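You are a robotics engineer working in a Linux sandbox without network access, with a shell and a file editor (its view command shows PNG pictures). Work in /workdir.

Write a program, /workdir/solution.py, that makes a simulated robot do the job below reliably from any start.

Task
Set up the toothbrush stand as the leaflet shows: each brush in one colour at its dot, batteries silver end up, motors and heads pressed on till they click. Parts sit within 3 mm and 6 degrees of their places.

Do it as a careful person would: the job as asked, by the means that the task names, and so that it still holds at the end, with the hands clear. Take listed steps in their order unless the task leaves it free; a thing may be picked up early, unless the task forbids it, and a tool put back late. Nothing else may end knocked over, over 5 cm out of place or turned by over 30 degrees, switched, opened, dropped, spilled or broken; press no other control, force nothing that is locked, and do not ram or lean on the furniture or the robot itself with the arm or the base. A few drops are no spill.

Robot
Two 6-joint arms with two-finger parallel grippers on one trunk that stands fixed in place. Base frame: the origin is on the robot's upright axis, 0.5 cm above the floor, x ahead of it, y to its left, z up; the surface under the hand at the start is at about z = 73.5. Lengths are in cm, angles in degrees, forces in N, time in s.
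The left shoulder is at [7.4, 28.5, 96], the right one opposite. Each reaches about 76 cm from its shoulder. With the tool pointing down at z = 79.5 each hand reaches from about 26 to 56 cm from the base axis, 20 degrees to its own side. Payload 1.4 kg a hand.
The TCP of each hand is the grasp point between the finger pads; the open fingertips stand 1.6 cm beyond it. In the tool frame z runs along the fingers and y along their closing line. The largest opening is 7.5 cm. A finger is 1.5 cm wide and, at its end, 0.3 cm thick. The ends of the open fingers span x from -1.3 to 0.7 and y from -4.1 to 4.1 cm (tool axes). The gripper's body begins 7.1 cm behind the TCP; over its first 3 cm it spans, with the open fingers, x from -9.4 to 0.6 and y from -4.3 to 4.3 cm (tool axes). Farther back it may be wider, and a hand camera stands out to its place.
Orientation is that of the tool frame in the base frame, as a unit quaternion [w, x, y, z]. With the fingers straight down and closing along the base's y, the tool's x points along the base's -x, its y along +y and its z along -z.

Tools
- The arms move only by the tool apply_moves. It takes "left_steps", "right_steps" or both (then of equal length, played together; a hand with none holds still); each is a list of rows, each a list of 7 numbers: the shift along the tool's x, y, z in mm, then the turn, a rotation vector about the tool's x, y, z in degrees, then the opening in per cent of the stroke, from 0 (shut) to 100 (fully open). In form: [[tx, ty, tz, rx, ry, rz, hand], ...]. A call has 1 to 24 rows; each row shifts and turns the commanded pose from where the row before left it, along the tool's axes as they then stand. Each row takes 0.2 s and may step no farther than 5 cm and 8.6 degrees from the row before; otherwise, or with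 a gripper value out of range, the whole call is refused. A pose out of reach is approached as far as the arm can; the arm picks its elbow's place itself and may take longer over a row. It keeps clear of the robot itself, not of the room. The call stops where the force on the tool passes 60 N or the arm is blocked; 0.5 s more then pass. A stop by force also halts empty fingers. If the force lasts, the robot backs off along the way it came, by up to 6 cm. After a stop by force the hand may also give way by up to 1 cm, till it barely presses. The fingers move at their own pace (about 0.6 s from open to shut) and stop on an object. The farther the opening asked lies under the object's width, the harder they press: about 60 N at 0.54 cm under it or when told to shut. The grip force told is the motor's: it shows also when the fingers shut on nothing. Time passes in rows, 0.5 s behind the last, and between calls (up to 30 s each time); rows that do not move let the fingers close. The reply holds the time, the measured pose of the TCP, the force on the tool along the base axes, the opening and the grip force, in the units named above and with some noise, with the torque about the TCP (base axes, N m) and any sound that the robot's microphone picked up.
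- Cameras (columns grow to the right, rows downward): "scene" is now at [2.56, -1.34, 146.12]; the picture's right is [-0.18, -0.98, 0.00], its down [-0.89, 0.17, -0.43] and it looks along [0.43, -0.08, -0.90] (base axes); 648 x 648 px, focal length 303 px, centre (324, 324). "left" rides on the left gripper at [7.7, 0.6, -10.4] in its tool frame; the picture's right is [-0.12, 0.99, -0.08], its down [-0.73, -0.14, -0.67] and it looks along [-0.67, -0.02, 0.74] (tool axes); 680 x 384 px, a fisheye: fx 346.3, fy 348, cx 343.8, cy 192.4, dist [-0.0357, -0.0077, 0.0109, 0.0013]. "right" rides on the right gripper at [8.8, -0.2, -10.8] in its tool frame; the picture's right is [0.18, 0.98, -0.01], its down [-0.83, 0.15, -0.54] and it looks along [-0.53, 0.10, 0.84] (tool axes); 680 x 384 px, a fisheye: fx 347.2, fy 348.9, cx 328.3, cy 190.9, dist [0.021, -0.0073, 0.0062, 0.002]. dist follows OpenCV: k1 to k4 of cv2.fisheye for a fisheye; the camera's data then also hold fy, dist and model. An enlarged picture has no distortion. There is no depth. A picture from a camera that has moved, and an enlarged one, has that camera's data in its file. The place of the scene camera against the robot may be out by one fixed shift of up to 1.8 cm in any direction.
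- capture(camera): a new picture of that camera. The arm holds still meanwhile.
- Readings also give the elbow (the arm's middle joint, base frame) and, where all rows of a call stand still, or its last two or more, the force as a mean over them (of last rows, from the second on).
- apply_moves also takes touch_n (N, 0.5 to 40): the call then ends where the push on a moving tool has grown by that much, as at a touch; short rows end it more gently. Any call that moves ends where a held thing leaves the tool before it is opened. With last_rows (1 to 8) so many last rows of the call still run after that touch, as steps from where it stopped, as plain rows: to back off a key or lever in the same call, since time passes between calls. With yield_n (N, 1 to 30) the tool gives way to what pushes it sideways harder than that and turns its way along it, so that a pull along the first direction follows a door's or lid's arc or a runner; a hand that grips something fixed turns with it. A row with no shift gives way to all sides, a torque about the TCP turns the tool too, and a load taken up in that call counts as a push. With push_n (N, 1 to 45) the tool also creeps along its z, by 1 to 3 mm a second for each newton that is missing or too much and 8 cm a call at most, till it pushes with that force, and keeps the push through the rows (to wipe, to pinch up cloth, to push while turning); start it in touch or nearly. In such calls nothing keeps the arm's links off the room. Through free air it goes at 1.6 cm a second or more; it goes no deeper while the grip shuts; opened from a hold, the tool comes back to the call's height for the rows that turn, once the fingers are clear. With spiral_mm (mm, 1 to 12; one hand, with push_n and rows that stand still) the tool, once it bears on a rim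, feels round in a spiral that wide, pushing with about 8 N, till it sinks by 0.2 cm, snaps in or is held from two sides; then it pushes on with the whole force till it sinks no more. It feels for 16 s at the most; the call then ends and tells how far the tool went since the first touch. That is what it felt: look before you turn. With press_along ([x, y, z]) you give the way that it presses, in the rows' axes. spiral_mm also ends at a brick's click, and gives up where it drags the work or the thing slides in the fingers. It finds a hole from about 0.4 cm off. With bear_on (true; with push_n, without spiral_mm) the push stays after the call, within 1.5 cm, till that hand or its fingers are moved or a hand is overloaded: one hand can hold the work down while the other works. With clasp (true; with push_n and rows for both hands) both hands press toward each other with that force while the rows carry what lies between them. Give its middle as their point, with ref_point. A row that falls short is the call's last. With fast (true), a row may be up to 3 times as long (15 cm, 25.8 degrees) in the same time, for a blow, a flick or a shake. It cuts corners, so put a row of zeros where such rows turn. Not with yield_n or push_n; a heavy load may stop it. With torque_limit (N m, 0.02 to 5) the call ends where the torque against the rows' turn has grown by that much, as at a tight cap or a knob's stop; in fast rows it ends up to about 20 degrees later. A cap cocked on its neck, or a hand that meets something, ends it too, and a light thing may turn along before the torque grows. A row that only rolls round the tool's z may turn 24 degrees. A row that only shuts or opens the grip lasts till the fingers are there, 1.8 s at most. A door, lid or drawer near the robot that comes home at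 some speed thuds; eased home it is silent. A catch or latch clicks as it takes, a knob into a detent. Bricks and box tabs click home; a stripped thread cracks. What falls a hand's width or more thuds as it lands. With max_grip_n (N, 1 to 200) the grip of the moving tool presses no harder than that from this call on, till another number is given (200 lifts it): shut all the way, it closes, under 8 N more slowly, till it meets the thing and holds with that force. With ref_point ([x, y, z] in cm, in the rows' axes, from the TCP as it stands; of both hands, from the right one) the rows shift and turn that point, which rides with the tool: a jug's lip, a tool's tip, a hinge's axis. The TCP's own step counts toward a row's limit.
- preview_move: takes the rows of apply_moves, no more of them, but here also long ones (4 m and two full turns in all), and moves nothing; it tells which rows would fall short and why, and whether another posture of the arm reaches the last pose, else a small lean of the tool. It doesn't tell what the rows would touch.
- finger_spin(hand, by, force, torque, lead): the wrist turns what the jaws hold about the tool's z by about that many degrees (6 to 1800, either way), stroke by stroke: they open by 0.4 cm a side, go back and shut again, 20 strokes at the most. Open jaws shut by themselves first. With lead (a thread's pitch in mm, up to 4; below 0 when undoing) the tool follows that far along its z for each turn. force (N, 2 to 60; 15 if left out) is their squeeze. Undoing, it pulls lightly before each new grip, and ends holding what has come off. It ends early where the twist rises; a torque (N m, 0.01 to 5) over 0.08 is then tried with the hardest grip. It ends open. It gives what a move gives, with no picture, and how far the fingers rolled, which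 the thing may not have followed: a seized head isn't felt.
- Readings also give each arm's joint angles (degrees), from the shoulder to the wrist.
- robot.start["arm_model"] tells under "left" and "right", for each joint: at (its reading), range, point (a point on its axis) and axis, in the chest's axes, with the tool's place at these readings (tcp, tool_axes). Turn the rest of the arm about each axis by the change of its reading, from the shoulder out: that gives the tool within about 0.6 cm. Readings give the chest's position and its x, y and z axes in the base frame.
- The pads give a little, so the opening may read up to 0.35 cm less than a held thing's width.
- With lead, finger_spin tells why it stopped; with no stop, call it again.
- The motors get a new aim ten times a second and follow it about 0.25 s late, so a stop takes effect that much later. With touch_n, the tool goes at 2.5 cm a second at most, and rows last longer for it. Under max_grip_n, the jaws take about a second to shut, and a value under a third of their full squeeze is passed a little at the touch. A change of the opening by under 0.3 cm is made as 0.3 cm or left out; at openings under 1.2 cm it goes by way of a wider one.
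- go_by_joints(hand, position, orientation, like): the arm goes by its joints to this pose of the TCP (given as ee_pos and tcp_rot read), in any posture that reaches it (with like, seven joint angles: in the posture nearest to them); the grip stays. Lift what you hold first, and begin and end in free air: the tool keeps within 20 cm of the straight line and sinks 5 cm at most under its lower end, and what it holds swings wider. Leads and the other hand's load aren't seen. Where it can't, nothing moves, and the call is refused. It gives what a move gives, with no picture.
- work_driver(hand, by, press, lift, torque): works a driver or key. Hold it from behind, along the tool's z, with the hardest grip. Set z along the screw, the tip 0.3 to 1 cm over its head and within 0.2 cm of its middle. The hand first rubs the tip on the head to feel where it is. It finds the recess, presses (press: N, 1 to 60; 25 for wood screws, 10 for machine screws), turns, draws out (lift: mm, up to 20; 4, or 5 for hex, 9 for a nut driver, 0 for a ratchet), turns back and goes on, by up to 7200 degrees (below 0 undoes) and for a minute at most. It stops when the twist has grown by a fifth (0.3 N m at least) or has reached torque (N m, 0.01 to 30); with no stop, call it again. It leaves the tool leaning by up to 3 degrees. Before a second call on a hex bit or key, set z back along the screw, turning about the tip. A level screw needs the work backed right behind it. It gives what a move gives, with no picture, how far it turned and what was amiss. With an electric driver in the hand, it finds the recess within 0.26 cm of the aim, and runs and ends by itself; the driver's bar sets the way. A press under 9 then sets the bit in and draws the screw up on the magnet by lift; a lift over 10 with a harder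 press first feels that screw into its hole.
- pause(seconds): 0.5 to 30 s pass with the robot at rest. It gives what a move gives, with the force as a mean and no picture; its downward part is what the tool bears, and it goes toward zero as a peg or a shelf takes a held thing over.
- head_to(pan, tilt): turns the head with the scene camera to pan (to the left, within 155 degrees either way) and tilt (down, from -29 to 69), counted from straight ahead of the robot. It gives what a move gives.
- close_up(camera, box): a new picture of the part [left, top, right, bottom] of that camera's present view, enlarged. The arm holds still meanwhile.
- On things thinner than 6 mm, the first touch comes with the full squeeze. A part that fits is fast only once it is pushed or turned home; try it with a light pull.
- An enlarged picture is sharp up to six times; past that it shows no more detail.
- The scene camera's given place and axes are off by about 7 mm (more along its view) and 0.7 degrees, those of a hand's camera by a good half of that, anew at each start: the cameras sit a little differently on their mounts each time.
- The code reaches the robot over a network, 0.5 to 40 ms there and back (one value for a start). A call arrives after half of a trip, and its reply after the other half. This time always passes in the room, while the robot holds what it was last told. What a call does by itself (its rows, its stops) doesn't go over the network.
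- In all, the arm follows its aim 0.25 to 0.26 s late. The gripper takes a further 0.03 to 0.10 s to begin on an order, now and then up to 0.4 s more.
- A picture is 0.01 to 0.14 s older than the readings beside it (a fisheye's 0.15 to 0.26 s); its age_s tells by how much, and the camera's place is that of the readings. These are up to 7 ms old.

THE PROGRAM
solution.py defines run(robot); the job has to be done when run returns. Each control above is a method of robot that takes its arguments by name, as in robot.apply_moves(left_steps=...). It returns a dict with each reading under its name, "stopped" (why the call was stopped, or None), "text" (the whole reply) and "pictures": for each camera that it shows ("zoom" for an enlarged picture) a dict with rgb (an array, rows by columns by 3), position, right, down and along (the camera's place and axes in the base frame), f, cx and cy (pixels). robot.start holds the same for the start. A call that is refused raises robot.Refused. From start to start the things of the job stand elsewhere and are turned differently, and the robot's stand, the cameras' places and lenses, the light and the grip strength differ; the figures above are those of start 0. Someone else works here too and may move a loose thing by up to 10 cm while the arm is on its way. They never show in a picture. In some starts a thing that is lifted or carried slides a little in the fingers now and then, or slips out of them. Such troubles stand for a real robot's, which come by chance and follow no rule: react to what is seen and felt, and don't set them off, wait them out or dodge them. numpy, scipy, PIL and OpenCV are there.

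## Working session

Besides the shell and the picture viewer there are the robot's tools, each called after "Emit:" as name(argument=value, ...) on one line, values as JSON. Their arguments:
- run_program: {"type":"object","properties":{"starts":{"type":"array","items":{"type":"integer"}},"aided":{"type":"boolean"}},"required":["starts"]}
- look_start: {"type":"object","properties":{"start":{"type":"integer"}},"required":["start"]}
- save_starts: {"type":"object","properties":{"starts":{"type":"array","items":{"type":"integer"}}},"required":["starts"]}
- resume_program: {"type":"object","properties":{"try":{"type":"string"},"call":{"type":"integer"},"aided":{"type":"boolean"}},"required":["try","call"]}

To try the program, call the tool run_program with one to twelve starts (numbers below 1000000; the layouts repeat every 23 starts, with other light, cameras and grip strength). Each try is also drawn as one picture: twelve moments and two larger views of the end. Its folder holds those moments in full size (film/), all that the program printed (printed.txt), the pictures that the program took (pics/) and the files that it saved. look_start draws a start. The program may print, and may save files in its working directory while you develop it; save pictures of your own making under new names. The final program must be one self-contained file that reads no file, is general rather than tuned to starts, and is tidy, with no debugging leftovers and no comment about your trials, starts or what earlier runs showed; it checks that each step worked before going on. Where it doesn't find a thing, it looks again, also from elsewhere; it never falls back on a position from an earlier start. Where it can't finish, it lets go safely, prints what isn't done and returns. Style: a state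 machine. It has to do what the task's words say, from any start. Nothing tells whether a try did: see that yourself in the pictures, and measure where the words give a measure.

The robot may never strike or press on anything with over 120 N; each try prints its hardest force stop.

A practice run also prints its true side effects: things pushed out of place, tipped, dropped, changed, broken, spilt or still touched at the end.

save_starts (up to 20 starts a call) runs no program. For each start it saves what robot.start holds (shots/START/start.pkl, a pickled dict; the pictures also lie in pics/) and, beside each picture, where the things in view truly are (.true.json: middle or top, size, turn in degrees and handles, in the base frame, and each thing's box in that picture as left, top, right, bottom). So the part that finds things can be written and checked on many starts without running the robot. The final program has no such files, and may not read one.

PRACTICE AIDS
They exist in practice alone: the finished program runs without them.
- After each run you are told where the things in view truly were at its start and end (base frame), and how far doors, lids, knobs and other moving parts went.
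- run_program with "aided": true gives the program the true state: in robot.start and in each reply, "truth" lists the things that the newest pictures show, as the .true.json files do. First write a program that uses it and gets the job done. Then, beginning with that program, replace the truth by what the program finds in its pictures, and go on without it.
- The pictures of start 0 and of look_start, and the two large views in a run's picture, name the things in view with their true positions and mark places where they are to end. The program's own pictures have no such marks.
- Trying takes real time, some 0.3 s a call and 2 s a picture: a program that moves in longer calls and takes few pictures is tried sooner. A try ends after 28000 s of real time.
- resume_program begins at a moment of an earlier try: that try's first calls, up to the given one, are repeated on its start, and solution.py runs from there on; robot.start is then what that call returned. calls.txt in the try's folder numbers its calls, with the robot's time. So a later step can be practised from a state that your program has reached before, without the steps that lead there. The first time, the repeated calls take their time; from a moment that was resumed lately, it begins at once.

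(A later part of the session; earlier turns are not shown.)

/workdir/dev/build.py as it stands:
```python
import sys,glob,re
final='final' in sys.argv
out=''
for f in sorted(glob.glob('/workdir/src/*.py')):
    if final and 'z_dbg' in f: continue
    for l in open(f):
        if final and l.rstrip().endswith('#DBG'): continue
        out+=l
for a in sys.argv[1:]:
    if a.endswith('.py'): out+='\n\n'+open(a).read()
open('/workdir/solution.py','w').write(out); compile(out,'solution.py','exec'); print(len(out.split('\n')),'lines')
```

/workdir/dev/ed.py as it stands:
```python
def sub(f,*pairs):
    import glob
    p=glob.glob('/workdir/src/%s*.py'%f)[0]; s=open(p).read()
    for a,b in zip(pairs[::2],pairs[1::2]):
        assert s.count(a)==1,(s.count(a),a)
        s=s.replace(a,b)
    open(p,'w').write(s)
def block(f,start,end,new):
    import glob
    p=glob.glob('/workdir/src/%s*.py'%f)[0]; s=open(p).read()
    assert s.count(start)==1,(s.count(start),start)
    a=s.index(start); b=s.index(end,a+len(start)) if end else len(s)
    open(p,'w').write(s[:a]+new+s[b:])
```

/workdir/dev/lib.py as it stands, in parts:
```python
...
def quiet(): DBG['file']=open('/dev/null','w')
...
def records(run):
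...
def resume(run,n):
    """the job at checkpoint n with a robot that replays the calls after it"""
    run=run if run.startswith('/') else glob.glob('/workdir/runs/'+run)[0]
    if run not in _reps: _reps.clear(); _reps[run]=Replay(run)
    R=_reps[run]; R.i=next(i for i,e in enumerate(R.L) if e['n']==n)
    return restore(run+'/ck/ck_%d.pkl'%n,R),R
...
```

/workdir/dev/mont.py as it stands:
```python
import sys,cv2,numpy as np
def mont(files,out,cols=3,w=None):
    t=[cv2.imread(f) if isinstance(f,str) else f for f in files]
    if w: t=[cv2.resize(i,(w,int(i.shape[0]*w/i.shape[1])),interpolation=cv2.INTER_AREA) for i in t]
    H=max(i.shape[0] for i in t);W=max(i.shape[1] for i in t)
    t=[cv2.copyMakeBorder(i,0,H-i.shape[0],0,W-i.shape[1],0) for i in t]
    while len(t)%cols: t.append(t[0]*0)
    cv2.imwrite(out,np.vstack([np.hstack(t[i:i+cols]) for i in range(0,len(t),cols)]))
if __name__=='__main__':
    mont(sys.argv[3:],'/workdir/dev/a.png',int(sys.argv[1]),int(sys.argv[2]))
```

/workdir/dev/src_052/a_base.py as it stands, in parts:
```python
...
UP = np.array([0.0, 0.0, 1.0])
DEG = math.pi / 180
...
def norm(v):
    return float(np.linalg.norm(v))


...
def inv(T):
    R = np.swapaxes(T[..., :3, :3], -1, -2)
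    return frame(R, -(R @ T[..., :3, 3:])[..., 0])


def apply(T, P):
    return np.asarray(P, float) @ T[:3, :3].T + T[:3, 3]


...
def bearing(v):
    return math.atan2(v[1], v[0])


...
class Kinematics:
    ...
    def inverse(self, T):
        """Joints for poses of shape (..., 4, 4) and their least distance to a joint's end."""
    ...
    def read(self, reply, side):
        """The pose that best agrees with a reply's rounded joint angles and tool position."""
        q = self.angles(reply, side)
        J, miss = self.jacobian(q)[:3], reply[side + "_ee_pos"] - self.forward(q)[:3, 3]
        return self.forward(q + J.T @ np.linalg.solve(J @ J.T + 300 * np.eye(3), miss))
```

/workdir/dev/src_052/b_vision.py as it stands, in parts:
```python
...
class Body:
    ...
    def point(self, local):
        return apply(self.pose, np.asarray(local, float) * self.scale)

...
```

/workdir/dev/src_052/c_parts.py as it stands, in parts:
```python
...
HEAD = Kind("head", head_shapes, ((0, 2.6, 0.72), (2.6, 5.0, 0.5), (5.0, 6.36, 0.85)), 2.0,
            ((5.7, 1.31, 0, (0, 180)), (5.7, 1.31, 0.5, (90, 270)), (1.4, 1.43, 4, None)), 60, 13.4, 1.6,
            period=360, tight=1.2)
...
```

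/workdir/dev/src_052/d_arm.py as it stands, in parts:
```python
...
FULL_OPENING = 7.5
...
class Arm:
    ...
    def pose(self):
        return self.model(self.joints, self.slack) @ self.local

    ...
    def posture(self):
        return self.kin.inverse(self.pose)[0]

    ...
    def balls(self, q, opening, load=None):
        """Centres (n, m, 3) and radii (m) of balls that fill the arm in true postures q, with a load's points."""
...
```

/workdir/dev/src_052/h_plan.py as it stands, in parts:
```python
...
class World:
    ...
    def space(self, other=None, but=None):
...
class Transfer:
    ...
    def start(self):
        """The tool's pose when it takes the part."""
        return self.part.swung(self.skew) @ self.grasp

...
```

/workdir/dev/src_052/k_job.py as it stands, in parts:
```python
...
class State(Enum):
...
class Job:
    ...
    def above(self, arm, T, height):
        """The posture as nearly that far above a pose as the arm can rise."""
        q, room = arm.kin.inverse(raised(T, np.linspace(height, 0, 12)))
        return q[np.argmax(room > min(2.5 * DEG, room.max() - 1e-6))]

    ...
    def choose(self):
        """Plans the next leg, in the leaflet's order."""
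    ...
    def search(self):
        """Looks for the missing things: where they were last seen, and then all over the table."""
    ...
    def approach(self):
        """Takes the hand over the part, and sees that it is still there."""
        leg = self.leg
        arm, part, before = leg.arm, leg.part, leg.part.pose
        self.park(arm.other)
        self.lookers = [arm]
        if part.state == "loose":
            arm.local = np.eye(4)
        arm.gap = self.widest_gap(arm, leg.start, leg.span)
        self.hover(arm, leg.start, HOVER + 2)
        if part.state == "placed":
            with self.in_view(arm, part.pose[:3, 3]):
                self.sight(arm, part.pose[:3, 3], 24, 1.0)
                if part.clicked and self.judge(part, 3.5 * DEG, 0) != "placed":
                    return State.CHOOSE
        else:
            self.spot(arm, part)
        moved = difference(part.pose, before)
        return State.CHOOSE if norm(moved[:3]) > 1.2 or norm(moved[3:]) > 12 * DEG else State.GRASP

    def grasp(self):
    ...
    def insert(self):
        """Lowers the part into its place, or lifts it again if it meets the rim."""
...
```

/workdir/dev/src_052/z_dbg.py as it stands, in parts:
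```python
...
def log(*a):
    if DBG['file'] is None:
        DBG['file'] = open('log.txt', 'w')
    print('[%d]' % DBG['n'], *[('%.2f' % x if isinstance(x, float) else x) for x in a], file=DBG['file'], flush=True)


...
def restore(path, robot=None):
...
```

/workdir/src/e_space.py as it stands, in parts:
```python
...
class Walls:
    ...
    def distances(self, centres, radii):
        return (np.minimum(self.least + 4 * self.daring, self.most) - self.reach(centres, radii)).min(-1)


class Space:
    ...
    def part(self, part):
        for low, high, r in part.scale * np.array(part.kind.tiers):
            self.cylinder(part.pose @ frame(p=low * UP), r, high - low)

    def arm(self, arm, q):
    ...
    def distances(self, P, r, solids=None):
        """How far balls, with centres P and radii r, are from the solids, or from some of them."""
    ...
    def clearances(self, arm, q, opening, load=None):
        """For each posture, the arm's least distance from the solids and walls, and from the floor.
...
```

```bash
cd /workdir && cat src/h_plan.py
```

```text
# ---------------------------------------------------------------- planning

PINCHES = ((-0.4, 0.3, 0), (-0.3, 0.7, 0.15), (-0.1, 1.1, 0.5), (0, 1.35, 2))   # tool x and z of a grip point, its cost
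SKEWS = ((0, 0), (20, 3), (-20, 3), (35, 6), (-35, 6))   # how far shutting fingers may swing a lying part, its cost
PALM = (1.5, -5.2)      # the tool x and z below which a part would meet the gripper's body
HOVER = 5.0
REGRASP_COST, END_GRIP_COST = 3.5, 9
LONGEST_LEVER = 12.0    # with a longer one the wrist is too soft to press, and the part is taken anew


class World:
    """All that is known to be on the table."""

    def __init__(self, stand, walls):
        self.stand, self.stand_lost, self.walls, self.leaflet, self.holder = stand, False, walls, [], []
        self.parts = [Part(kind, colour) for colour, kinds in KINDS_OF.items() for kind in kinds
                      for _ in range(3 if kind is BATTERY else 1)]
        self.marks = []     # points where the table has been seen to bear something

    @property
    def table(self):
        return self.stand.pose[2, 3]

    def standing(self, but=None):
        """The parts whose places are known, and that no hand holds."""
        return [p for p in self.parts if p.state not in ("missing", "held") and p is not but]

    def column(self, socket):
        """The parts that have been put on one socket, from the bottom up."""
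        return sorted((p for p in self.parts if p.socket == socket and p.state in ("placed", "home")),
                      key=lambda p: p.kind.seat)

    def summit(self, socket):
        """The top of a socket, or of what stands on it."""
        x, _, _, top = RINGS[socket]
        return [self.stand.point([x, ROW_Y, top]), *(p.point(p.kind.length * UP) for p in self.column(socket))][-1]

    def sockets_for(self, part):
        if part.kind is BATTERY:
            return [i for i in range(3) if [p.kind for p in self.column(i)] == [HANDLE]]
        if part.colour not in COLOURS:
            return [3 if part.kind is BEAKER else 4]
        socket = self.stand.colours.index(part.colour)
        below = [p for p in self.column(socket) if p.state == "home"]
        return [socket] if len(below) == (HANDLE, BATTERY, MOTOR, HEAD).index(part.kind) else []

    def home(self, part, socket):
        """The part's pose once it is home."""
        foot = self.stand.point([RINGS[socket][0], ROW_Y, part.kind.seat])
        for below in self.column(socket):
            if below.kind is not BATTERY and below is not part:
                foot = below.point((part.kind.seat - below.kind.seat) * UP)
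        return frame(self.stand.pose[:3, :3], foot)

    def off_home(self, part):
        """How far a part is shifted and turned from home, leaving out any spin that doesn't show."""
        home = self.home(part, part.socket)
        tilt = turn_onto(home[:3, 2], part.axis)
        spin, period = bearing(home[:3, :3].T @ tilt.T @ part.pose[:3, 0]), part.kind.period * DEG
        return np.r_[(part.pose - home)[:3, 3], rotvec(tilt)[:2], period and (spin + period / 2) % period - period / 2]

    def settle(self, part):
        """Takes a part that has been found standing right at its place to be in it."""
        for socket in self.sockets_for(part) if part.state == "loose" and part.upright else ():
            if norm((part.middle - self.summit(socket))[:2]) < 2:
                part.state, part.socket, part.pose = "placed", socket, self.home(part, socket)

    def doubt_clicks(self):
        """Something has come unclipped, so each brush has to be pressed together again."""
        for top in (p for socket in range(3) for p in self.column(socket)[-1:] if p.kind.tight):
            top.state, top.clicked, top.presses = "placed", False, 1

    def move_stand(self, pose):
        """Takes the stand, with all that is on it, to have been pushed to about that pose."""
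        before = self.stand.pose
        self.stand.pose, self.stand_lost = frame(about(2, bearing(pose[:3, 0])), [*pose[:2, 3], self.table]), False
        for part in self.standing():
            if part.state != "loose":
                part.pose = self.stand.pose @ inv(before) @ part.pose

    def refind_stand(self, view):
        """If a view shows the stand, takes it to be there."""
        merit, found = find_stand(view)
        log('refind', merit, found and found.pose[:3, 3])  #DBG
        if merit > 10:
            found.pose[:3, 3], found.scale = view.on_level(view.project(found.pose[:3, 3]), self.table), self.stand.scale
            Fit().loosen(found, leeway([2, 2, 1e-3], [1e-3, 1e-3, 4])).watch([view], [found]).solve(WIDE_STAGES)
            self.move_stand(found.pose)

    def space(self, other=None, but=None):
        stand, space = self.stand, Space(self.table, self.walls, other)
        space.box(stand.pose, stand.scale * np.array([30, 9.5, PLATE_TOP]))
        for x, _, outer, top in RINGS:
            space.cylinder(frame(p=stand.point([x, ROW_Y, 0])), stand.scale * outer, stand.scale * top)
        for part in self.standing(but):
            space.part(part)
        for spot in self.holder:
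            space.cylinder(frame(p=[*spot[:2], self.table]), 4, 2.2)
        for sheet in self.leaflet:
            width = sheet.scale + 1.5 - self.walls.daring
            space.box(sheet.pose @ frame(p=[8, 0, 0]), (16, width, LEAFLET_SLANT * sheet.scale + 1))
        return space

    def spots(self, part):
        """Places on the table with room to set the part down, spread over the middle."""
        grid = np.array(list(itertools.product(range(24, 62, 2), range(-42, 43, 2))), float)
        inside = (np.c_[grid, np.ones(len(grid))] @ ConvexHull(self.marks).equations.T).max(1) < -1
        points = np.c_[grid, np.full(len(grid), self.table + 1)]
        room = self.space(but=part).distances(points, np.full(len(grid), 7.0)) + 7
        for spot in self.holder:
            room = np.minimum(room, np.linalg.norm(grid - spot[:2], axis=1) - 9)
        chosen = []
        for i in np.argsort(np.abs(grid[:, 1]) / 12 - room):
            if inside[i] and room[i] > 3 + part.kind.radius and all(norm(grid[i] - c) > 7 for c in chosen):
                chosen.append(grid[i])
        return [np.r_[c, self.table] for c in chosen[:20]]


@dataclass
class Grasps:
    """Ways to hold a part. Those of one group are the same hold, since the part looks the same from them."""
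    tool: np.ndarray    # the tool's poses in the part's axes
    pinch: np.ndarray   # the grip points in the tool's axes
    width: np.ndarray
    cost: np.ndarray
    group: np.ndarray

    @classmethod
    def every(cls, part, grips):
        kind, skin, rows, groups = part.kind, part.skin(), [], {}
        for (height, width, cost, spins), (x, z, price), angle in itertools.product(grips, PINCHES, range(-140, 141, 5)):
            if width < 1 and (z < 1 or abs(angle) > 45):    # on a shaft the fingertips have to stay above the shoulder
                continue
            if z > 1.2 and (part.upright or kind.radius > 1):   # the very tips are for thin parts that lie flat
                continue
            if part.upright and kind.length - height > HOVER:   # the hand would have to hover beside the part
                price += 5
            centre = part.scale * np.array([0, -0.35 if kind is HEAD and spins == (0, 180) else 0, height])
            spins = np.array(spins or range(0, 360, 10))
            tools = frame(leaning(spins * DEG, angle * DEG), centre) @ frame(p=[-x, 0, -z])
            if (apply(inv(tools[0]), skin)[:, ::2] < PALM).all(1).any():
                continue
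            for spin, tool in zip(spins, tools):
                group = groups.setdefault((height, z, angle, spin % kind.period if kind.period else 0), len(groups))
                rows.append((tool, (x, 0, z), part.scale * width, cost + price + abs(angle - 8) / 30, group))
        return cls(*map(np.array, zip(*rows)))

    @classmethod
    def like(cls, part, hold, pinch, width):
        turns = frame(about(2, np.arange(0, 360, part.kind.period or 5) * DEG))
        n = len(turns)
        return cls(turns @ inv(hold), np.tile(pinch, (n, 1)), np.full(n, width), np.zeros(n), np.zeros(n, int))

    def rate(self, arm, space, pose, lift, fine=False):
        """What it costs an arm to hold the part at a pose, and to rise from there, for each grasp."""
        T = pose @ self.tool
        q, room = arm.kin.inverse(T)
        high, room_above = arm.kin.inverse(raised(T, lift))
        room = np.minimum(room, room_above + 2 * DEG)
        from_above = (np.abs(T[:, 2, 1]) < 0.4) & (T[:, 2, 2] < 0.1)
        ok = np.flatnonzero(from_above & (room > 3 * DEG) & (np.abs(q[:, 0]) < 125 * DEG))
        elbow = q[:, 2].copy()
        elbow[ok] = arm.joints_for(shifted(T[ok], 1.5 * fine * UP))[:, 2]
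        costs, stretch = np.full(len(T), np.inf), (34 if fine else 24) * DEG / np.maximum(elbow - arm.kin.bend, 4 * DEG)
        for width in np.unique(self.width[ok]):
            i = ok[self.width[ok] == width]
            solids, floor = space.clearances(arm, q[i], min(width + 1.0, FULL_OPENING))
            if fine:
                solids = np.minimum(solids, space.clearances(arm, q[i], width - 0.2)[0])
            near = T[i, 0, 3] < 42      # to the robot's shelf and the other hand
            if near.any():
                overhead = space.clearances(arm, high[i[near]], min(width + 2.0, FULL_OPENING))[0]
                solids[near] = np.minimum(solids[near], overhead)
            cost = (0.5 / np.maximum(solids, 0.05) + 0.12 / np.maximum(floor, 0.02) + (7 * DEG / room[i]) ** 2
                    + 0.6 * q[i, 4] ** 2 + 0.08 * q[i, 5] ** 2 + stretch[i] ** 3 + (0.6 * stretch[i]) ** 8
                    + (2.5 if fine else 5) * space.hides(apply(pose, 2.5 * UP), (T[i] @ arm.mount)[:, :3, 3])
                    + 1.5 * (fine and ~arm.sees(shifted(T[i], lift * UP), pose[:3, 3])))
            costs[i] = np.where((solids > 0.1) & (floor > 0.08), cost, np.inf)
        return costs

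    def best(self, costs):
        """For each grasp the least cost in its group."""
        least = np.full(self.group.max() + 1, np.inf)
        np.minimum.at(least, self.group, costs)
        return least[self.group]


@dataclass
class Transfer:
    """One arm takes a part and sets it down: at its place on the stand if socket is given, else on the table."""
    cost: float
    part: Part
    arm: Arm
    grasp: np.ndarray       # the tool in the part's axes, when it takes the part
    pinch: np.ndarray
    width: float
    goal: np.ndarray        # the part's pose when it is set down
    socket: object
    skew: float             # how far the fingers swing a lying part round as they shut
    revised: bool = False   # whether it was planned with the part already in the hand
    pecks: int = 0          # how often it has met the rim
    unsure: object = None   # the level direction in which its place was seen least well

    @property
    def start(self):
        """The tool's pose when it takes the part."""
        return self.part.swung(self.skew) @ self.grasp

    @property
    def span(self):
        """The least opening that fits around the part then."""
        return (self.width + self.part.kind.flare + 2.5 * abs(math.sin(self.skew))) / math.cos(self.skew)


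class Planner:
    """Finds the cheapest next leg for one part. If a hand holds the part, last is the leg that is under way."""

    def __init__(self, world, part, arms, last):
        self.world, self.part, self.skew = world, part, 0.0
        self.spaces = {arm: world.space(but=part) for arm in arms}
        for arm, space in self.spaces.items():
            space.arm(arm.other, arm.other.rest)
        self.first = self.every = Grasps.every(part, part.state == "placed" and part.kind.pressing or part.kind.grips)
        if part.state == "held":
            self.first = Grasps.like(part, last.arm.hold, last.pinch, last.width)
            self.takes = {last.arm: self.first.cost}
        else:
            self.choose_takes()
            if last:
                turned = np.linalg.norm((part.pose @ self.first.tool - last.arm.pose)[:, :3, :3], axis=(1, 2))
                self.takes[last.arm] -= 0.8 * np.exp(-(turned / 0.3) ** 2)

    def choose_takes(self):
        """Settles whether the part is taken squarely, askew or by an end, and what each such grasp costs each arm."""
        part, found = self.part, []
        tries = [(self.every, skew * DEG, price) for skew, price in SKEWS]
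        tries += [(Grasps.every(part, [end]), 0.0, END_GRIP_COST) for end in part.kind.ends]
        for grasps, skew, price in tries[:1] if part.upright else tries:
            if all(price < least for least, *_ in found):
                takes = {arm: self.rate(grasps, arm, part.swung(skew), HOVER, part.state == "placed") + grasps.cost
                         for arm in self.spaces}
                found.append((price + np.min(list(takes.values())), grasps, skew, takes))
        _, self.first, self.skew, self.takes = min(found, key=lambda f: f[0])

    def rate(self, grasps, arm, pose, lift, fine=False):
        costs = grasps.rate(arm, self.spaces[arm], pose, lift, fine)
        if fine and self.part.kind.tight:
            costs += 12 * np.minimum(wrist_lever(arm, pose @ grasps.tool, pose[:3, 3]) / LONGEST_LEVER, 1) ** 6
        for failed in self.part.failures:
            for weight, sizes in ((2, [0.7, 0.7, 0.7, 12]), (1, [9, 9, 9, 2.5])):     # turned alike, or at the same spot
                costs += weight * np.exp(-np.linalg.norm((pose @ grasps.tool - failed) / sizes, axis=(1, 2)) ** 2)
        return costs

    def transfer(self, cost, arm, i, goal, socket):
        first, part = self.first, self.part
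        return Transfer(cost, part, arm, first.tool[i], first.pinch[i], first.width[i], goal, socket, self.skew,
                        part.state == "held")

    def legs(self, pose, socket, lift, then=0.0):
        """For each arm that can, its best way to set the part down at a pose, if what follows costs that much."""
        first, found = self.first, []
        for arm, take in self.takes.items():
            if np.isfinite(take.min() + then):
                put = self.rate(first, arm, pose, lift, socket is not None)
                costs = take + first.best(put) + then
                i = costs.argmin()
                j = np.where(first.group == first.group[i], put, np.inf).argmin()
                found.append(self.transfer(costs[i], arm, i, pose @ first.tool[j] @ inv(first.tool[i]), socket))
        return [leg for leg in found if np.isfinite(leg.cost)]

    def rests(self, may_lie):
        """Poses in which the part can be left on the table, the upright ones first."""
        part, spots, period = self.part, self.world.spots(self.part), self.part.kind.period or 1
        poses = [frame(about(2, a * DEG), spot) for spot in spots for a in range(0, period, 45)]
        flat = lying(part, part.scale * part.kind.radius * UP, 0)
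        if part.state == "loose" and not part.upright and part.kind.period:     # it stays on the face that it lies on
            flat = shifted(part.pose, part.scale * part.kind.radius * UP - part.point(part.kind.patch * UP))
        return poses + [frame(about(2, a * DEG), spot) @ flat for spot in spots * may_lie for a in range(0, 360, 30)]

    def amend(self):
        """The best hold on a part that is at its place, to turn it right or press it on."""
        part = self.part
        return cheapest(self.transfer(take.min(), arm, take.argmin(), part.pose, part.socket)
                        for arm, take in self.takes.items())

    def homeward(self):
        """The leg that takes the part home or, if that is cheaper, to where it can be taken anew."""
        world, part, every = self.world, self.part, self.every
        homes = {s: shifted(world.home(part, s), part.scale * part.kind.drop * UP) for s in world.sockets_for(part)}
        lift = part.kind.entry - part.kind.drop + 2.5
        found = [leg for socket, pose in homes.items() for leg in self.legs(pose, socket, lift)]
        detour = REGRASP_COST / min(part.kind.radius, 1)    # slim parts tip over more easily
        least = min(take.min() for take in self.takes.values())
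        if homes and min([leg.cost for leg in found] + [np.inf]) > least + detour + 2:
            puts = {arm: [self.rate(every, arm, pose, lift, True) for pose in homes.values()] for arm in self.spaces}
            onward = {arm: every.cost + every.best(np.min(puts[arm], 0)) for arm in puts}   # to get it home from each hold
            for pose in self.rests(not part.upright) if np.isfinite(list(onward.values())).any() else ():
                rates = {arm: self.rate(every, arm, pose, HOVER) for arm in onward}
                then = detour + min((rates[arm] + onward[arm]).min() for arm in onward)
                onward = {arm: np.minimum(onward[arm], every.cost + every.best(rates[arm]) + then) for arm in onward}
                if least + then < min([leg.cost for leg in found] + [np.inf]):
                    found += self.legs(pose, None, HOVER, then)
        return cheapest(found)

    def aside(self, shun=None):
        """The leg that leaves the part on the table, well away from the point to be shunned; upright if it can."""
        for may_lie in (False, True):
            poses = [pose for pose in self.rests(may_lie) if shun is None or norm(pose[:3, 3] - shun) > 16]
            leg = cheapest([leg for pose in poses for leg in self.legs(pose, None, HOVER)])
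            if leg:
                return leg
        return None


def wrist_lever(arm, T, point):
    """The lever about the wrist of an upright force at a point, with the tool at T."""
    return np.linalg.norm((arm.kin.chain(arm.kin.inverse(T)[0])[2] - point)[..., :2], axis=-1)


def cheapest(legs):
    return min((leg for leg in legs if np.isfinite(leg.cost)), key=lambda leg: leg.cost, default=None)
```

```bash
cd /workdir && cat > dev/t125.py <<'EOF'
exec(open('/workdir/dev/lib.py').read())
quiet()
run='/workdir/runs/053_start1072'
L={e['n']:e for e in records(run)}
for n in (855,866):
    job=restore(run+'/ck/ck_%d.pkl'%n)
    if job.state.name=='CHOOSE': job.choose()
    leg=job.leg; arm=leg.arm; sp=job.world.space(but=leg.part)
    print(n,job.state,'tube',leg.part.middle,bearing(leg.part.pose[:3,0])/DEG,'start',leg.start[:3,3],'cam',(leg.start@arm.mount)[:3,3])
    for h in (0,.7,2,3.3,5):
        print('  ',h,sp.clearances(arm,job.above(arm,leg.start,h)[None],arm.gap))
for p in job.world.parts:
    if p.kind is HEAD: print(p,p.middle,p.point(p.kind.length*UP))
for n in (867,868,875,876,878):
    arm.reading=arm.kin.read(L[n]['r'],arm.side)
    C,R=arm.balls(arm.posture[None],arm.gap); d=sp.distances(C[0],R); i=d.argmin()
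    print(n,arm.pose[:3,3],'cam',(arm.pose@arm.mount)[:3,3],'min',d[i],apply(inv(arm.pose),C[0][i]),R[i])
    top=[p for p in job.world.parts if p.kind is HEAD and p.colour=='blue'][0]
    print('    head top in tool',apply(inv(arm.pose),top.point(top.kind.length*UP)), 'mount',arm.mount[:3,3])
EOF
python3 dev/t125.py; grep -n -A22 "^def hand_balls" src/*.py
```

```text
855 State.CHOOSE tube [51.04 17.58 80.36] -1.8967303387928742 start [50.54 17.6  83.69] cam [38.47 18.73 88.72]
   0 (array([0.29]), array([7.27]))
   0.7 (array([0.29]), array([7.97]))
   2 (array([0.57]), array([9.27]))
   3.3 (array([0.36]), array([10.57]))
   5 (array([0.4]), array([12.27]))
866 State.GRASP tube [51.28 17.51 80.42] -13.362114312414533 start [50.77 17.63 83.75] cam [39.13 21.13 88.68]
   0 (array([-1.42]), array([7.33]))
   0.7 (array([-1.4]), array([8.03]))
   2 (array([-0.96]), array([9.33]))
   3.3 (array([-0.78]), array([10.63]))
   5 (array([-0.73]), array([12.33]))
blue head [40.82 20.71 90.72] [40.82 20.71 93.77]
red head [40.25 15.24 90.72] [40.25 15.24 93.77]
green head [39.67  9.77 90.72] [39.67  9.77 93.77]
867 [50.67 17.64 86.56] cam [39.04 21.18 91.51] min -0.14143988149733944 [  8.46   0.73 -11.31] 2.1
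    head top in tool [  5.22   0.7  -11.43] mount [  7.96   0.73 -10.41]
868 [50.77 17.61 86.77] cam [39.12 21.15 91.66] min -0.2510398372206266 [  8.46   0.73 -11.31] 2.1
    head top in tool [  5.37   0.71 -11.33] mount [  7.96   0.73 -10.41]
875 [51.16 17.45 87.03] cam [39.42 20.98 91.7 ] min -0.5666493571342 [  8.46   0.73 -11.31] 2.1
    head top in tool [  5.65   0.81 -11.42] mount [  7.96   0.73 -10.41]
876 [50.57 17.6  86.24] cam [39.08 21.07 91.54] min -0.22467124592819054 [  8.46   0.73 -11.31] 2.1
    head top in tool [  5.32   0.82 -11.51] mount [  7.96   0.73 -10.41]
878 [47.38 18.56 84.03] cam [37.12 21.66 91.6 ] min 0.41326848452422915 [  3.5  -0.  -13. ] 1.2
    head top in tool [  3.66   0.72 -11.34] mount [  7.96   0.73 -10.41]
src/c_parts.py:188:def hand_balls(opening):
src/c_parts.py-189-    """Balls (x, y, z, radius) in the tool's axes that fill the fingers, the gripper and its camera."""
src/c_parts.py-190-    balls = []
src/c_parts.py-191-    for z, back, front_t, back_t, count in ((1.45, -0.75, 0.3, 0.3, 3), (0.6, -1.4, 0.46, 0.36, 3),
src/c_parts.py-192-                                            (-0.3, -2.0, 0.62, 0.42, 4), (-1.3, -3.0, 0.9, 0.6, 5),
src/c_parts.py-193-                                            (-2.4, -4.7, 1.3, 0.9, 5), (-3.7, -6.5, 1.8, 1.3, 5),
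src/c_parts.py-194-                                            (-5.7, -9.4, 2.5, 3.3, 6)):
src/c_parts.py-195-        for s in np.linspace(0, 1, count):
src/c_parts.py-196-            r = (front_t + s * (back_t - front_t)) / 2
src/c_parts.py-197-            x = (0.58 - front_t / 2) * (1 - s) + (back + back_t / 2) * s
src/c_parts.py-198-            balls += [(x, side * (opening / 2 + r), z, r) for side in (1, -1)]
src/c_parts.py-199-    balls += [(x, y, -8.6, 1.9) for x in (-0.9, -4.4, -7.9) for y in (-3.2, 0, 3.2)]
src/c_parts.py-200-    balls += [(-4.4, 0, -12, 3.3), (-4.4, 0, -16.6, 3.5), (1, 0, -13, 1.2), (3.5, 0, -13, 1.2), (6, 0, -13, 1.2)]
src/c_parts.py-201-    return np.array(balls)
```

```bash
cd /workdir && cat > dev/t126.py <<'EOF'
import re,glob,numpy as np
H=[]
for f in sorted(glob.glob('/workdir/runs/0[345]*/log.txt')):
    L=open(f).read().split('\n')
    for i,l in enumerate(L):
        if '== GRASP' in l:
            last=None; dips=[]
            for m in L[i+1:i+12]:
                if ' poise ' in m and not dips: last=m
                elif ' dipped ' in m: dips.append(m)
                elif 'loose' in m or 'stand' in m or '==' in m: break
            if last:
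                h=float(re.search(r'\] (\S+) fold',last).group(1)); H.append((h,f[-24:-8],l[:32],last,len(dips)))
h=np.array([x[0] for x in H]); print(len(h),np.percentile(h,[0,1,5,50,95,99,100]))
for x in sorted(H)[-14:]: print(x)
EOF
python3 dev/t126.py
cat > dev/t127.py <<'EOF'
import os
os.environ['OMP_NUM_THREADS']=os.environ['OPENBLAS_NUM_THREADS']='1'
exec(open('/workdir/dev/lib.py').read())
quiet()
A=[]
for run in sorted(glob.glob('/workdir/runs/0[45]*')):
    if not os.path.exists(run+'/log.txt'): continue
    for n in re.findall(r'\[(\d+)\] == GRASP',open(run+'/log.txt').read()):
        try: job=restore(run+'/ck/ck_%s.pkl'%n)
        except Exception as e: continue
        if job.state.name!='GRASP': continue
        leg=job.leg; arm=leg.arm
        c=job.world.space(but=leg.part).clearances(arm,arm.kin.inverse(leg.start)[0][None],min(leg.width+1,7.5))[0][0]
        A.append((round(c,2),run[-13:],n,str(leg.part),leg.part.state))
print(len(A))
for a in sorted(A)[:25]: print(*a)
EOF
timeout 500 python3 dev/t127.py
```

```text
1884 [-0.54    0.3083  0.5     0.9     1.48    1.7817  3.27  ]
(1.87, 'ns/052_start1063', '[600] == GRASP blue head t=975 r', '[602] poise 1 [3, 4] [0.02 0.08] 1.87 fold 41.45', 2)
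(1.91, 'ns/040_start1017', '[1123] == GRASP red head t=1738 ', '[1132] poise 7 [3, 4] [-1.25  0.58] 1.91 fold 80.90', 2)
(1.91, 'ns/040_start1020', '[285] == GRASP battery t=438 rea', '[288] poise 2 [3, 4] [ 0.07 -0.06] 1.91 fold 42.01', 4)
(1.96, 'runs/031_start74', '[734] == GRASP green head t=1069', '[736] poise 1 [3, 4] [ 0.02 -0.04] 1.96 fold 35.81', 3)
(1.97, 'ns/050_start1046', '[359] == GRASP blue motor t=552 ', '[361] poise 1 [3, 4] [ 0.02 -0.01] 1.97 fold 40.74', 1)
(1.97, 'runs/034_start45', '[722] == GRASP green head t=1083', '[724] poise 1 [3, 4] [-0.    0.11] 1.97 fold 42.86', 4)
(1.99, 'ns/036_start1003', '[1038] == GRASP tube t=1458 real', '[1047] poise 7 [3, 4] [-0.01 -0.17] 1.99 fold 6.36', 2)
(2.03, 'ns/038_start1007', '[849] == GRASP beaker t=1204 rea', '[853] poise 3 [3, 4] [0.06 0.06] 2.03 fold 43.56', 2)
(2.06, 'runs/031_start28', '[272] == GRASP battery t=398 rea', '[275] poise 2 [3, 4] [-0.03 -0.04] 2.06 fold 42.04', 2)
(2.13, 'ns/036_start1007', '[874] == GRASP beaker t=1254 rea', '[879] poise 4 [3, 4] [0.06 0.03] 2.13 fold 43.15', 2)
(2.14, 'ns/052_start1060', '[207] == GRASP battery t=347 rea', '[210] poise 2 [3, 4] [0.09 0.05] 2.14 fold 41.86', 4)
(2.28, 'ns/052_start1066', '[272] == GRASP battery t=445 rea', '[274] poise 1 [3, 4] [-0.01 -0.11] 2.28 fold 42.34', 3)
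(2.39, 'ns/049_start1121', '[382] == GRASP blue motor t=568 ', '[389] poise 6 [3, 4] [-0.05 -0.  ] 2.39 fold 2.85', 2)
(3.27, 'ns/053_start1072', '[866] == GRASP tube t=1325 real=', '[875] poise 7 [3, 4] [-0.26  0.01] 3.27 fold 79.45', 3)
1134
-1.42 053_start1072 866 tube loose
-0.64 050_start1047 97 blue handle loose
-0.5 043_start1024 187 blue handle loose
-0.09 053_start1069 1013 tube loose
-0.02 046_start1034 494 red motor loose
0.06 044_start1027 375 blue motor loose
0.18 040_start1017 1353 red head placed
0.27 050_start1053 920 blue head loose
0.28 040_start1017 1272 red head placed
0.28 040_start1017 1449 red head placed
0.28 043_start1025 634 blue head loose
0.3 053_start1073 390 blue motor loose
0.31 053_start1067 812 tube loose
0.32 052_start1061 810 red head loose
0.34 044_start1028 898 tube loose
0.35 040_start1015 779 red head loose
0.35 043_start1018 763 blue head loose
0.35 053_start1070 186 blue handle loose
0.36 040_start1017 1322 red head placed
0.36 040_start1017 1415 red head placed
0.37 046_start1035 399 blue motor loose
0.38 040_start1017 1290 red head placed
0.42 050_start1047 487 red motor loose
0.43 053_start1071 624 blue head loose
0.44 040_start1016 874 tube loose
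```

```bash
cd /workdir && cat > dev/p40.py <<'EOF'
import sys; sys.path.insert(0,'/workdir/dev')
from ed import *
sub('k_', '''        return State.CHOOSE if norm(moved[:3]) > 1.2 or norm(moved[3:]) > 12 * DEG else State.GRASP
''','''        q, gap = arm.kin.inverse(leg.start[None])[0], min(leg.width + 1, FULL_OPENING)
        cramped = self.world.space(but=part).clearances(arm, q, gap)[0][0] < 0
        return State.CHOOSE if cramped or norm(moved[:3]) > 1.2 or norm(moved[3:]) > 12 * DEG else State.GRASP
''')
EOF
grep -q cramped src/k_job.py || python3 dev/p40.py; grep -n -B3 -A2 cramped src/k_job.py | head -20
cat > dev/t128.py <<'EOF'
exec(open('/workdir/dev/lib.py').read())
job,R=resume('053_start1072',855)
print(job.choose()); print(job.approach()); print(job.choose())
EOF
python3 dev/t128.py; grep -n -B14 -A25 "TROUBLE" runs/053_start1070/log.txt | cut -c1-170
```

```text
457-            self.spot(arm, part)
458-        moved = difference(part.pose, before)
459-        q, gap = arm.kin.inverse(leg.start[None])[0], min(leg.width + 1, FULL_OPENING)
460:        cramped = self.world.space(but=part).clearances(arm, q, gap)[0][0] < 0
461:        return State.CHOOSE if cramped or norm(moved[:3]) > 1.2 or norm(moved[3:]) > 12 * DEG else State.GRASP
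462-
463-    def grasp(self):
[0] leg tube left cost 8.53 g 30.00 0.30 skew 0.00 None [32.   40.   74.79]
State.APPROACH
[0] tight route 3.20 2 [3.45 0.97] [17, 11]
[0] loose tube 0.79 0.98 [  0.29  -0.07   0.06   0.06  -0.48 -11.46]
State.CHOOSE
[0] leg tube right cost 9.10 g 70.00 1.10 skew 0.00 4 [39.12  4.58 76.33]
State.APPROACH
505-[467] leg red motor right cost 8.40 g 55.00 1.10 skew 0.00 None [30.    4.   73.16]
506-[467] == APPROACH red motor t=750 real=888 MB=235/269
507-[467] tight route 2 0.70 [0.51 3.45] [2, 17]
508-[474] loose red motor 0.90 0.96 [-0.04 -0.39  0.04  0.06  0.04  0.  ]
509-[474] == GRASP red motor t=777 real=904 MB=235/269
510-[477] poise 2 [3, 4] [-0.03  0.11] 0.57 fold 65.03
511-[478] dipped [-0.01  0.09 -0.02] 1.38 [ 1.01 -0.01 -0.01]
512-[479] loose red motor 0.89 0.99 [ 0.11  0.01  0.05  0.27  0.16 -0.26]
513-[479] grasp miss [ 0.16 -0.08  0.  ] gap 5.84
514-[480] poise 1 [3, 4] [-0.06  0.07] -0.00 fold 65.05
515-[481] creep 3.24 [-0.02 -0.02 -0.    0.01 -0.09 -0.1 ] [-0.1   0.35 -0.24  0.05  0.18  0.09]
516-[482] closed 2.52 2.64 51.90
517-[483] == CARRY red motor t=789 real=914 MB=235/269
518-[484] REPLY stopped in row 6 (right hand): the held thing left the tool; the commanded pose is now the measured one ['heard: thud', 'stopped in row 6 (right hand): th
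519:[484] TROUBLE stopped in row 6 (right hand): the held thing left the tool; the commanded pose is now the measured one
520-[484] == RECOVER red motor t=791 real=916 MB=235/269
521-[490] == CHOOSE red motor t=798 real=920 MB=235/269
522-[490] == SEARCH red motor t=798 real=920 MB=235/269
523-[499] census red motor 0.98 [34.1  -4.46 74.44] False True
524-[499] == CHOOSE red motor t=814 real=932 MB=235/269
525-[499] leg red motor left cost 8.74 g -40.00 1.10 skew 0.00 None [28.   14.   73.16]
526-[499] == APPROACH red motor t=814 real=943 MB=235/269
527-[499] tight route 3.20 2 [3.45 0.85] [17, 11]
528-[504] loose red motor 0.86 0.98 [-0.09 -0.02 -0.04  0.05  0.04 -0.14]
529-[504] == GRASP red motor t=837 real=957 MB=235/269
530-[506] poise 1 [3, 4] [-0.01  0.04] 0.79 fold 116.83
531-[507] dipped [0.01 0.05 0.04] 1.21 [0.98 0.02 0.01]
532-[508] loose red motor 0.68 0.91 [-0.07  0.03  0.11  0.3   0.25 -0.08]
533-[508] grasp miss [-0.05 -0.05 -0.08] gap 4.24
534-[512] poise 4 [3, 4] [ 0.05 -0.07] -0.02 fold 116.83
535-[514] closed 2.52 2.64 52.30
536-[515] == CARRY red motor t=850 real=968 MB=235/269
537-[518] tight route 3.20 2 [0.95 2.73] [11, 17]
538-[521] watch 2 0.00 0.59 54.00
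539-[522] moved before picture 0.05
540-[523] held red motor [0.9  0.88] [-0.01 -0.07  0.06  0.96  0.57  0.35]
541-[523] == SET_DOWN red motor t=861 real=985 MB=235/269
542-[525] set down [ 0.01 -0.09 -0.02  0.25  0.11 -0.17]
543-[525] == RELEASE red motor t=865 real=990 MB=235/269
544-[529] == CHECK red motor t=872 real=995 MB=235/269
```

```bash
cd /workdir && python3 dev/build.py final && python3 dev/tidy.py; grep -n -i -E "DBG|log\(|trace\(|show\(|checkpoint|snap\(|pickle|open\(|truth|start [0-9]|trial" solution.py; python3 -m pyflakes solution.py 2>&1 | head; awk 'length>130' solution.py | wc -l; sed -n 1,40p solution.py; cat src/i_track.py | sed -n 95,160p
```

```text
2943 lines
always given oval count
always given outlooks asides
always given __init__ pose
always given __init__ others
always given __init__ spacing
always given __init__ side
never given __init__ clear
always given line pace
always given dip within
always given __init__ focus
always given __init__ other
long []
['    return np.log(light + 0.004) / 2.2']
233:    return np.log(light + 0.004) / 2.2
1012:    def retrace(self):
2891:                arm.retrace()
python3.13: No module named pyflakes
0
"""Sets up the toothbrush stand: handles, batteries, motors and heads, then the tube and the beaker.

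The hands' cameras survey the table, and the stand serves to calibrate both arms. Each part is then moved in
one or more legs: it is taken, and either set down to be taken anew or guided into its place while the other
hand watches. Things are located by fitting the outlines of their models to the pictures. Job, at the end of
the file, is the state machine. Lengths are in cm and poses are 4 x 4 matrices in the base frame.
"""
import contextlib
import copy
import itertools
import math
import re
from dataclasses import dataclass
from enum import Enum, auto

import cv2
import numpy as np
from scipy.linalg import block_diag
from scipy.sparse.csgraph import dijkstra
from scipy.spatial import ConvexHull
from scipy.spatial.transform import Rotation

UP = np.array([0.0, 0.0, 1.0])
DEG = math.pi / 180


# ---------------------------------------------------------------- geometry

def unit(v):
    v = np.asarray(v, float)
    return v / np.maximum(np.linalg.norm(v, axis=-1, keepdims=True), 1e-12)


def norm(v):
    return float(np.linalg.norm(v))


def angle_between(a, b):
    return math.acos(float(np.clip(unit(a) @ unit(b), -1, 1)))

    if found[0][0] < 0.82:
        poses = slipped((-3.5, 0, 3.5), range(-6, 7, 3), (-0.45, 0, 0.45))
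        found.append((best_fit(views, part, others, poses, give, 0.3, 3, expected) - 0.03, part.pose))
    if max(share for share, _ in found) < 0.65:
        poses = slipped((0,), range(-36, 37, 6), np.arange(-2.4, 2.5, 0.4))
        poses += slipped((0,), (-4, 0, 4), np.arange(-2.8, 1.7, 0.4), np.arange(-2, 2.1, 0.5))
        found.append((best_fit(views, part, others, poses, give, 0.5, 6) - 0.15, part.pose))
    share, pose = max(found, key=lambda f: f[0])
    log('held', part, np.array([f[0] for f in found]), difference(inv(tool) @ pose, arm.hold) / np.repeat([1, DEG], 3))  #DBG
    if share > 0.4:
        arm.hold = inv(tool) @ pose
    part.pose = tool @ arm.hold
    show(views, [part], others)  #DBG
    return share > 0.4


def track_placed(views, part, home, others):
    """Finds a part at its place, where it may stand high, turned or askew. Returns its share of edges."""
    kind, lifts = part.kind, np.arange(0, part.kind.entry + 0.3, 0.3)
    poses = [shifted(home, h * UP) for h in lifts]
    poses += [home @ frame(about(2, a * DEG)) for a in range(-kind.period // 2, kind.period // 2, 15)]
    play = leeway([0.08, 0.08, 0.3], [2, 2, 8] if kind.tight else [0.8, 0.8, 8])
    found = [(best_fit(views, part, others, [home], lambda p: play, 0.3), part.pose)]
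    if found[0][0] < 0.9:
        found.append((best_fit(views, part, others, poses, lambda p: play, 0.3, 3) - (0.04 if kind.period else 0.08),
                      part.pose))
    if max(share for share, _ in found) < 0.6:
        poses = [nudged(home, np.r_[h * UP, a * DEG * heading(b * DEG)])
                 for h in lifts[1::2] for a in (7, 14, 21, 28) for b in range(0, 360, 24)]
        found.append((best_fit(views, part, others, poses, lambda p: leeway(0.4, [5, 5, 15]), 0.6, 6) - 0.12, part.pose))
        for view in views if kind.radius > 1 else ():   # one may be ill placed, and a bulky part needs no second one
            found.append((best_fit([view], part, others, [home], lambda p: play, 0.3) - 0.25, part.pose))
    share, part.pose = max(found, key=lambda f: f[0])
    log('check', part, np.array([f[0] for f in found]), difference(part.pose, home) / np.repeat([1, DEG], 3), part.clicked)  #DBG
    show(views, [part], others)  #DBG
    return share


def track_stand(view, stand, mounted, others, reach):
    """Sets the pose of a hand's view by the stand and the parts on it, searching wider than reach (cm) if need be.
    Returns their share of edges, or 0 if it didn't work."""
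    given, bodies, pixel = view.pose, [stand, *mounted], view.pixel_size(view.focus)
    found = [(0.4, given)]
    tries = [(reach, 0, 0), (reach + 1.2, 0, 0.04), (reach + 2.2, 0, 0.08)] + [(2.4, 1, 0.12), (2.4, -1, 0.12)] * (reach >= 1)
    for reach, sockets, doubt in tries:
        view.pose, pixels = shifted(given, sockets * stand.pitch), reach / pixel
        fit = Fit().loosen(view, leeway(0.4 * reach, 1.0 * reach)).watch([view], bodies, others)
        if reach > 0.4:
            aim_view(view, bodies, others, pixels, math.ceil(pixels / 10))
        good, count = sum(fit.solve(narrowing(view, view.focus, min(reach, 0.45))).support.values())
        log('stand', view.arm.side, good, count, difference(view.pose, given) / np.repeat([1, DEG], 3), 'wide' * bool(doubt))  #DBG
        found.append((good / max(count, 100) - doubt, view.pose))
        if found[-1][0] > (0.68 if len(tries) > 3 else 0.6) or count < 40:
            break
    share, view.pose = max(found, key=lambda f: f[0])
    return 0 if view.pose is given else share


def track_base(view, base, others):
    """Shifts a view so that it shows one part on the stand just where it is; the parts have some play there."""
    given = view.pose
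    fit = Fit().loosen(view, leeway(0.1, 0.002)).watch([view], [base], [b for b in others if b is not base])
    good, count = fit.solve(narrowing(view, view.focus, 0.2, 3)).support[id(base)]
    log('base', view.eye - given[:3, 3], good, count)  #DBG
    if good < max(70, 0.6 * count):
        view.pose, view.error = given, 0.2
```

```bash
cd /workdir && grep -n "clear=" solution.py; grep -n "Outline(" solution.py; cp solution.py dev/final_054.py; rm -rf dev/src_054; cp -r src dev/src_054
```

```text
476:    def __init__(self, view, body, others=(), spacing=6.0, side=1.5, clear=5.0):
574:    outlines = [Outline(view, b, [o for o in (*bodies, *others) if o is not b], 2.5 * k, 0.8 * k) for b in bodies]
610:                outline = Outline(view, body, others, spacing=3.0 + 1.5 * k, side=0.7 + 0.6 * k)
1440:            outline = Outline(view, stand, (), 8, 2)
2116:        return best_shift([Outline(view, part, others, 2.0 * k, 0.8 * k)], k, k)[1]
2135:    shift = best_shift([Outline(view, part, others, 4 + k, 0.8 * k)], pixels, k)[0]
```

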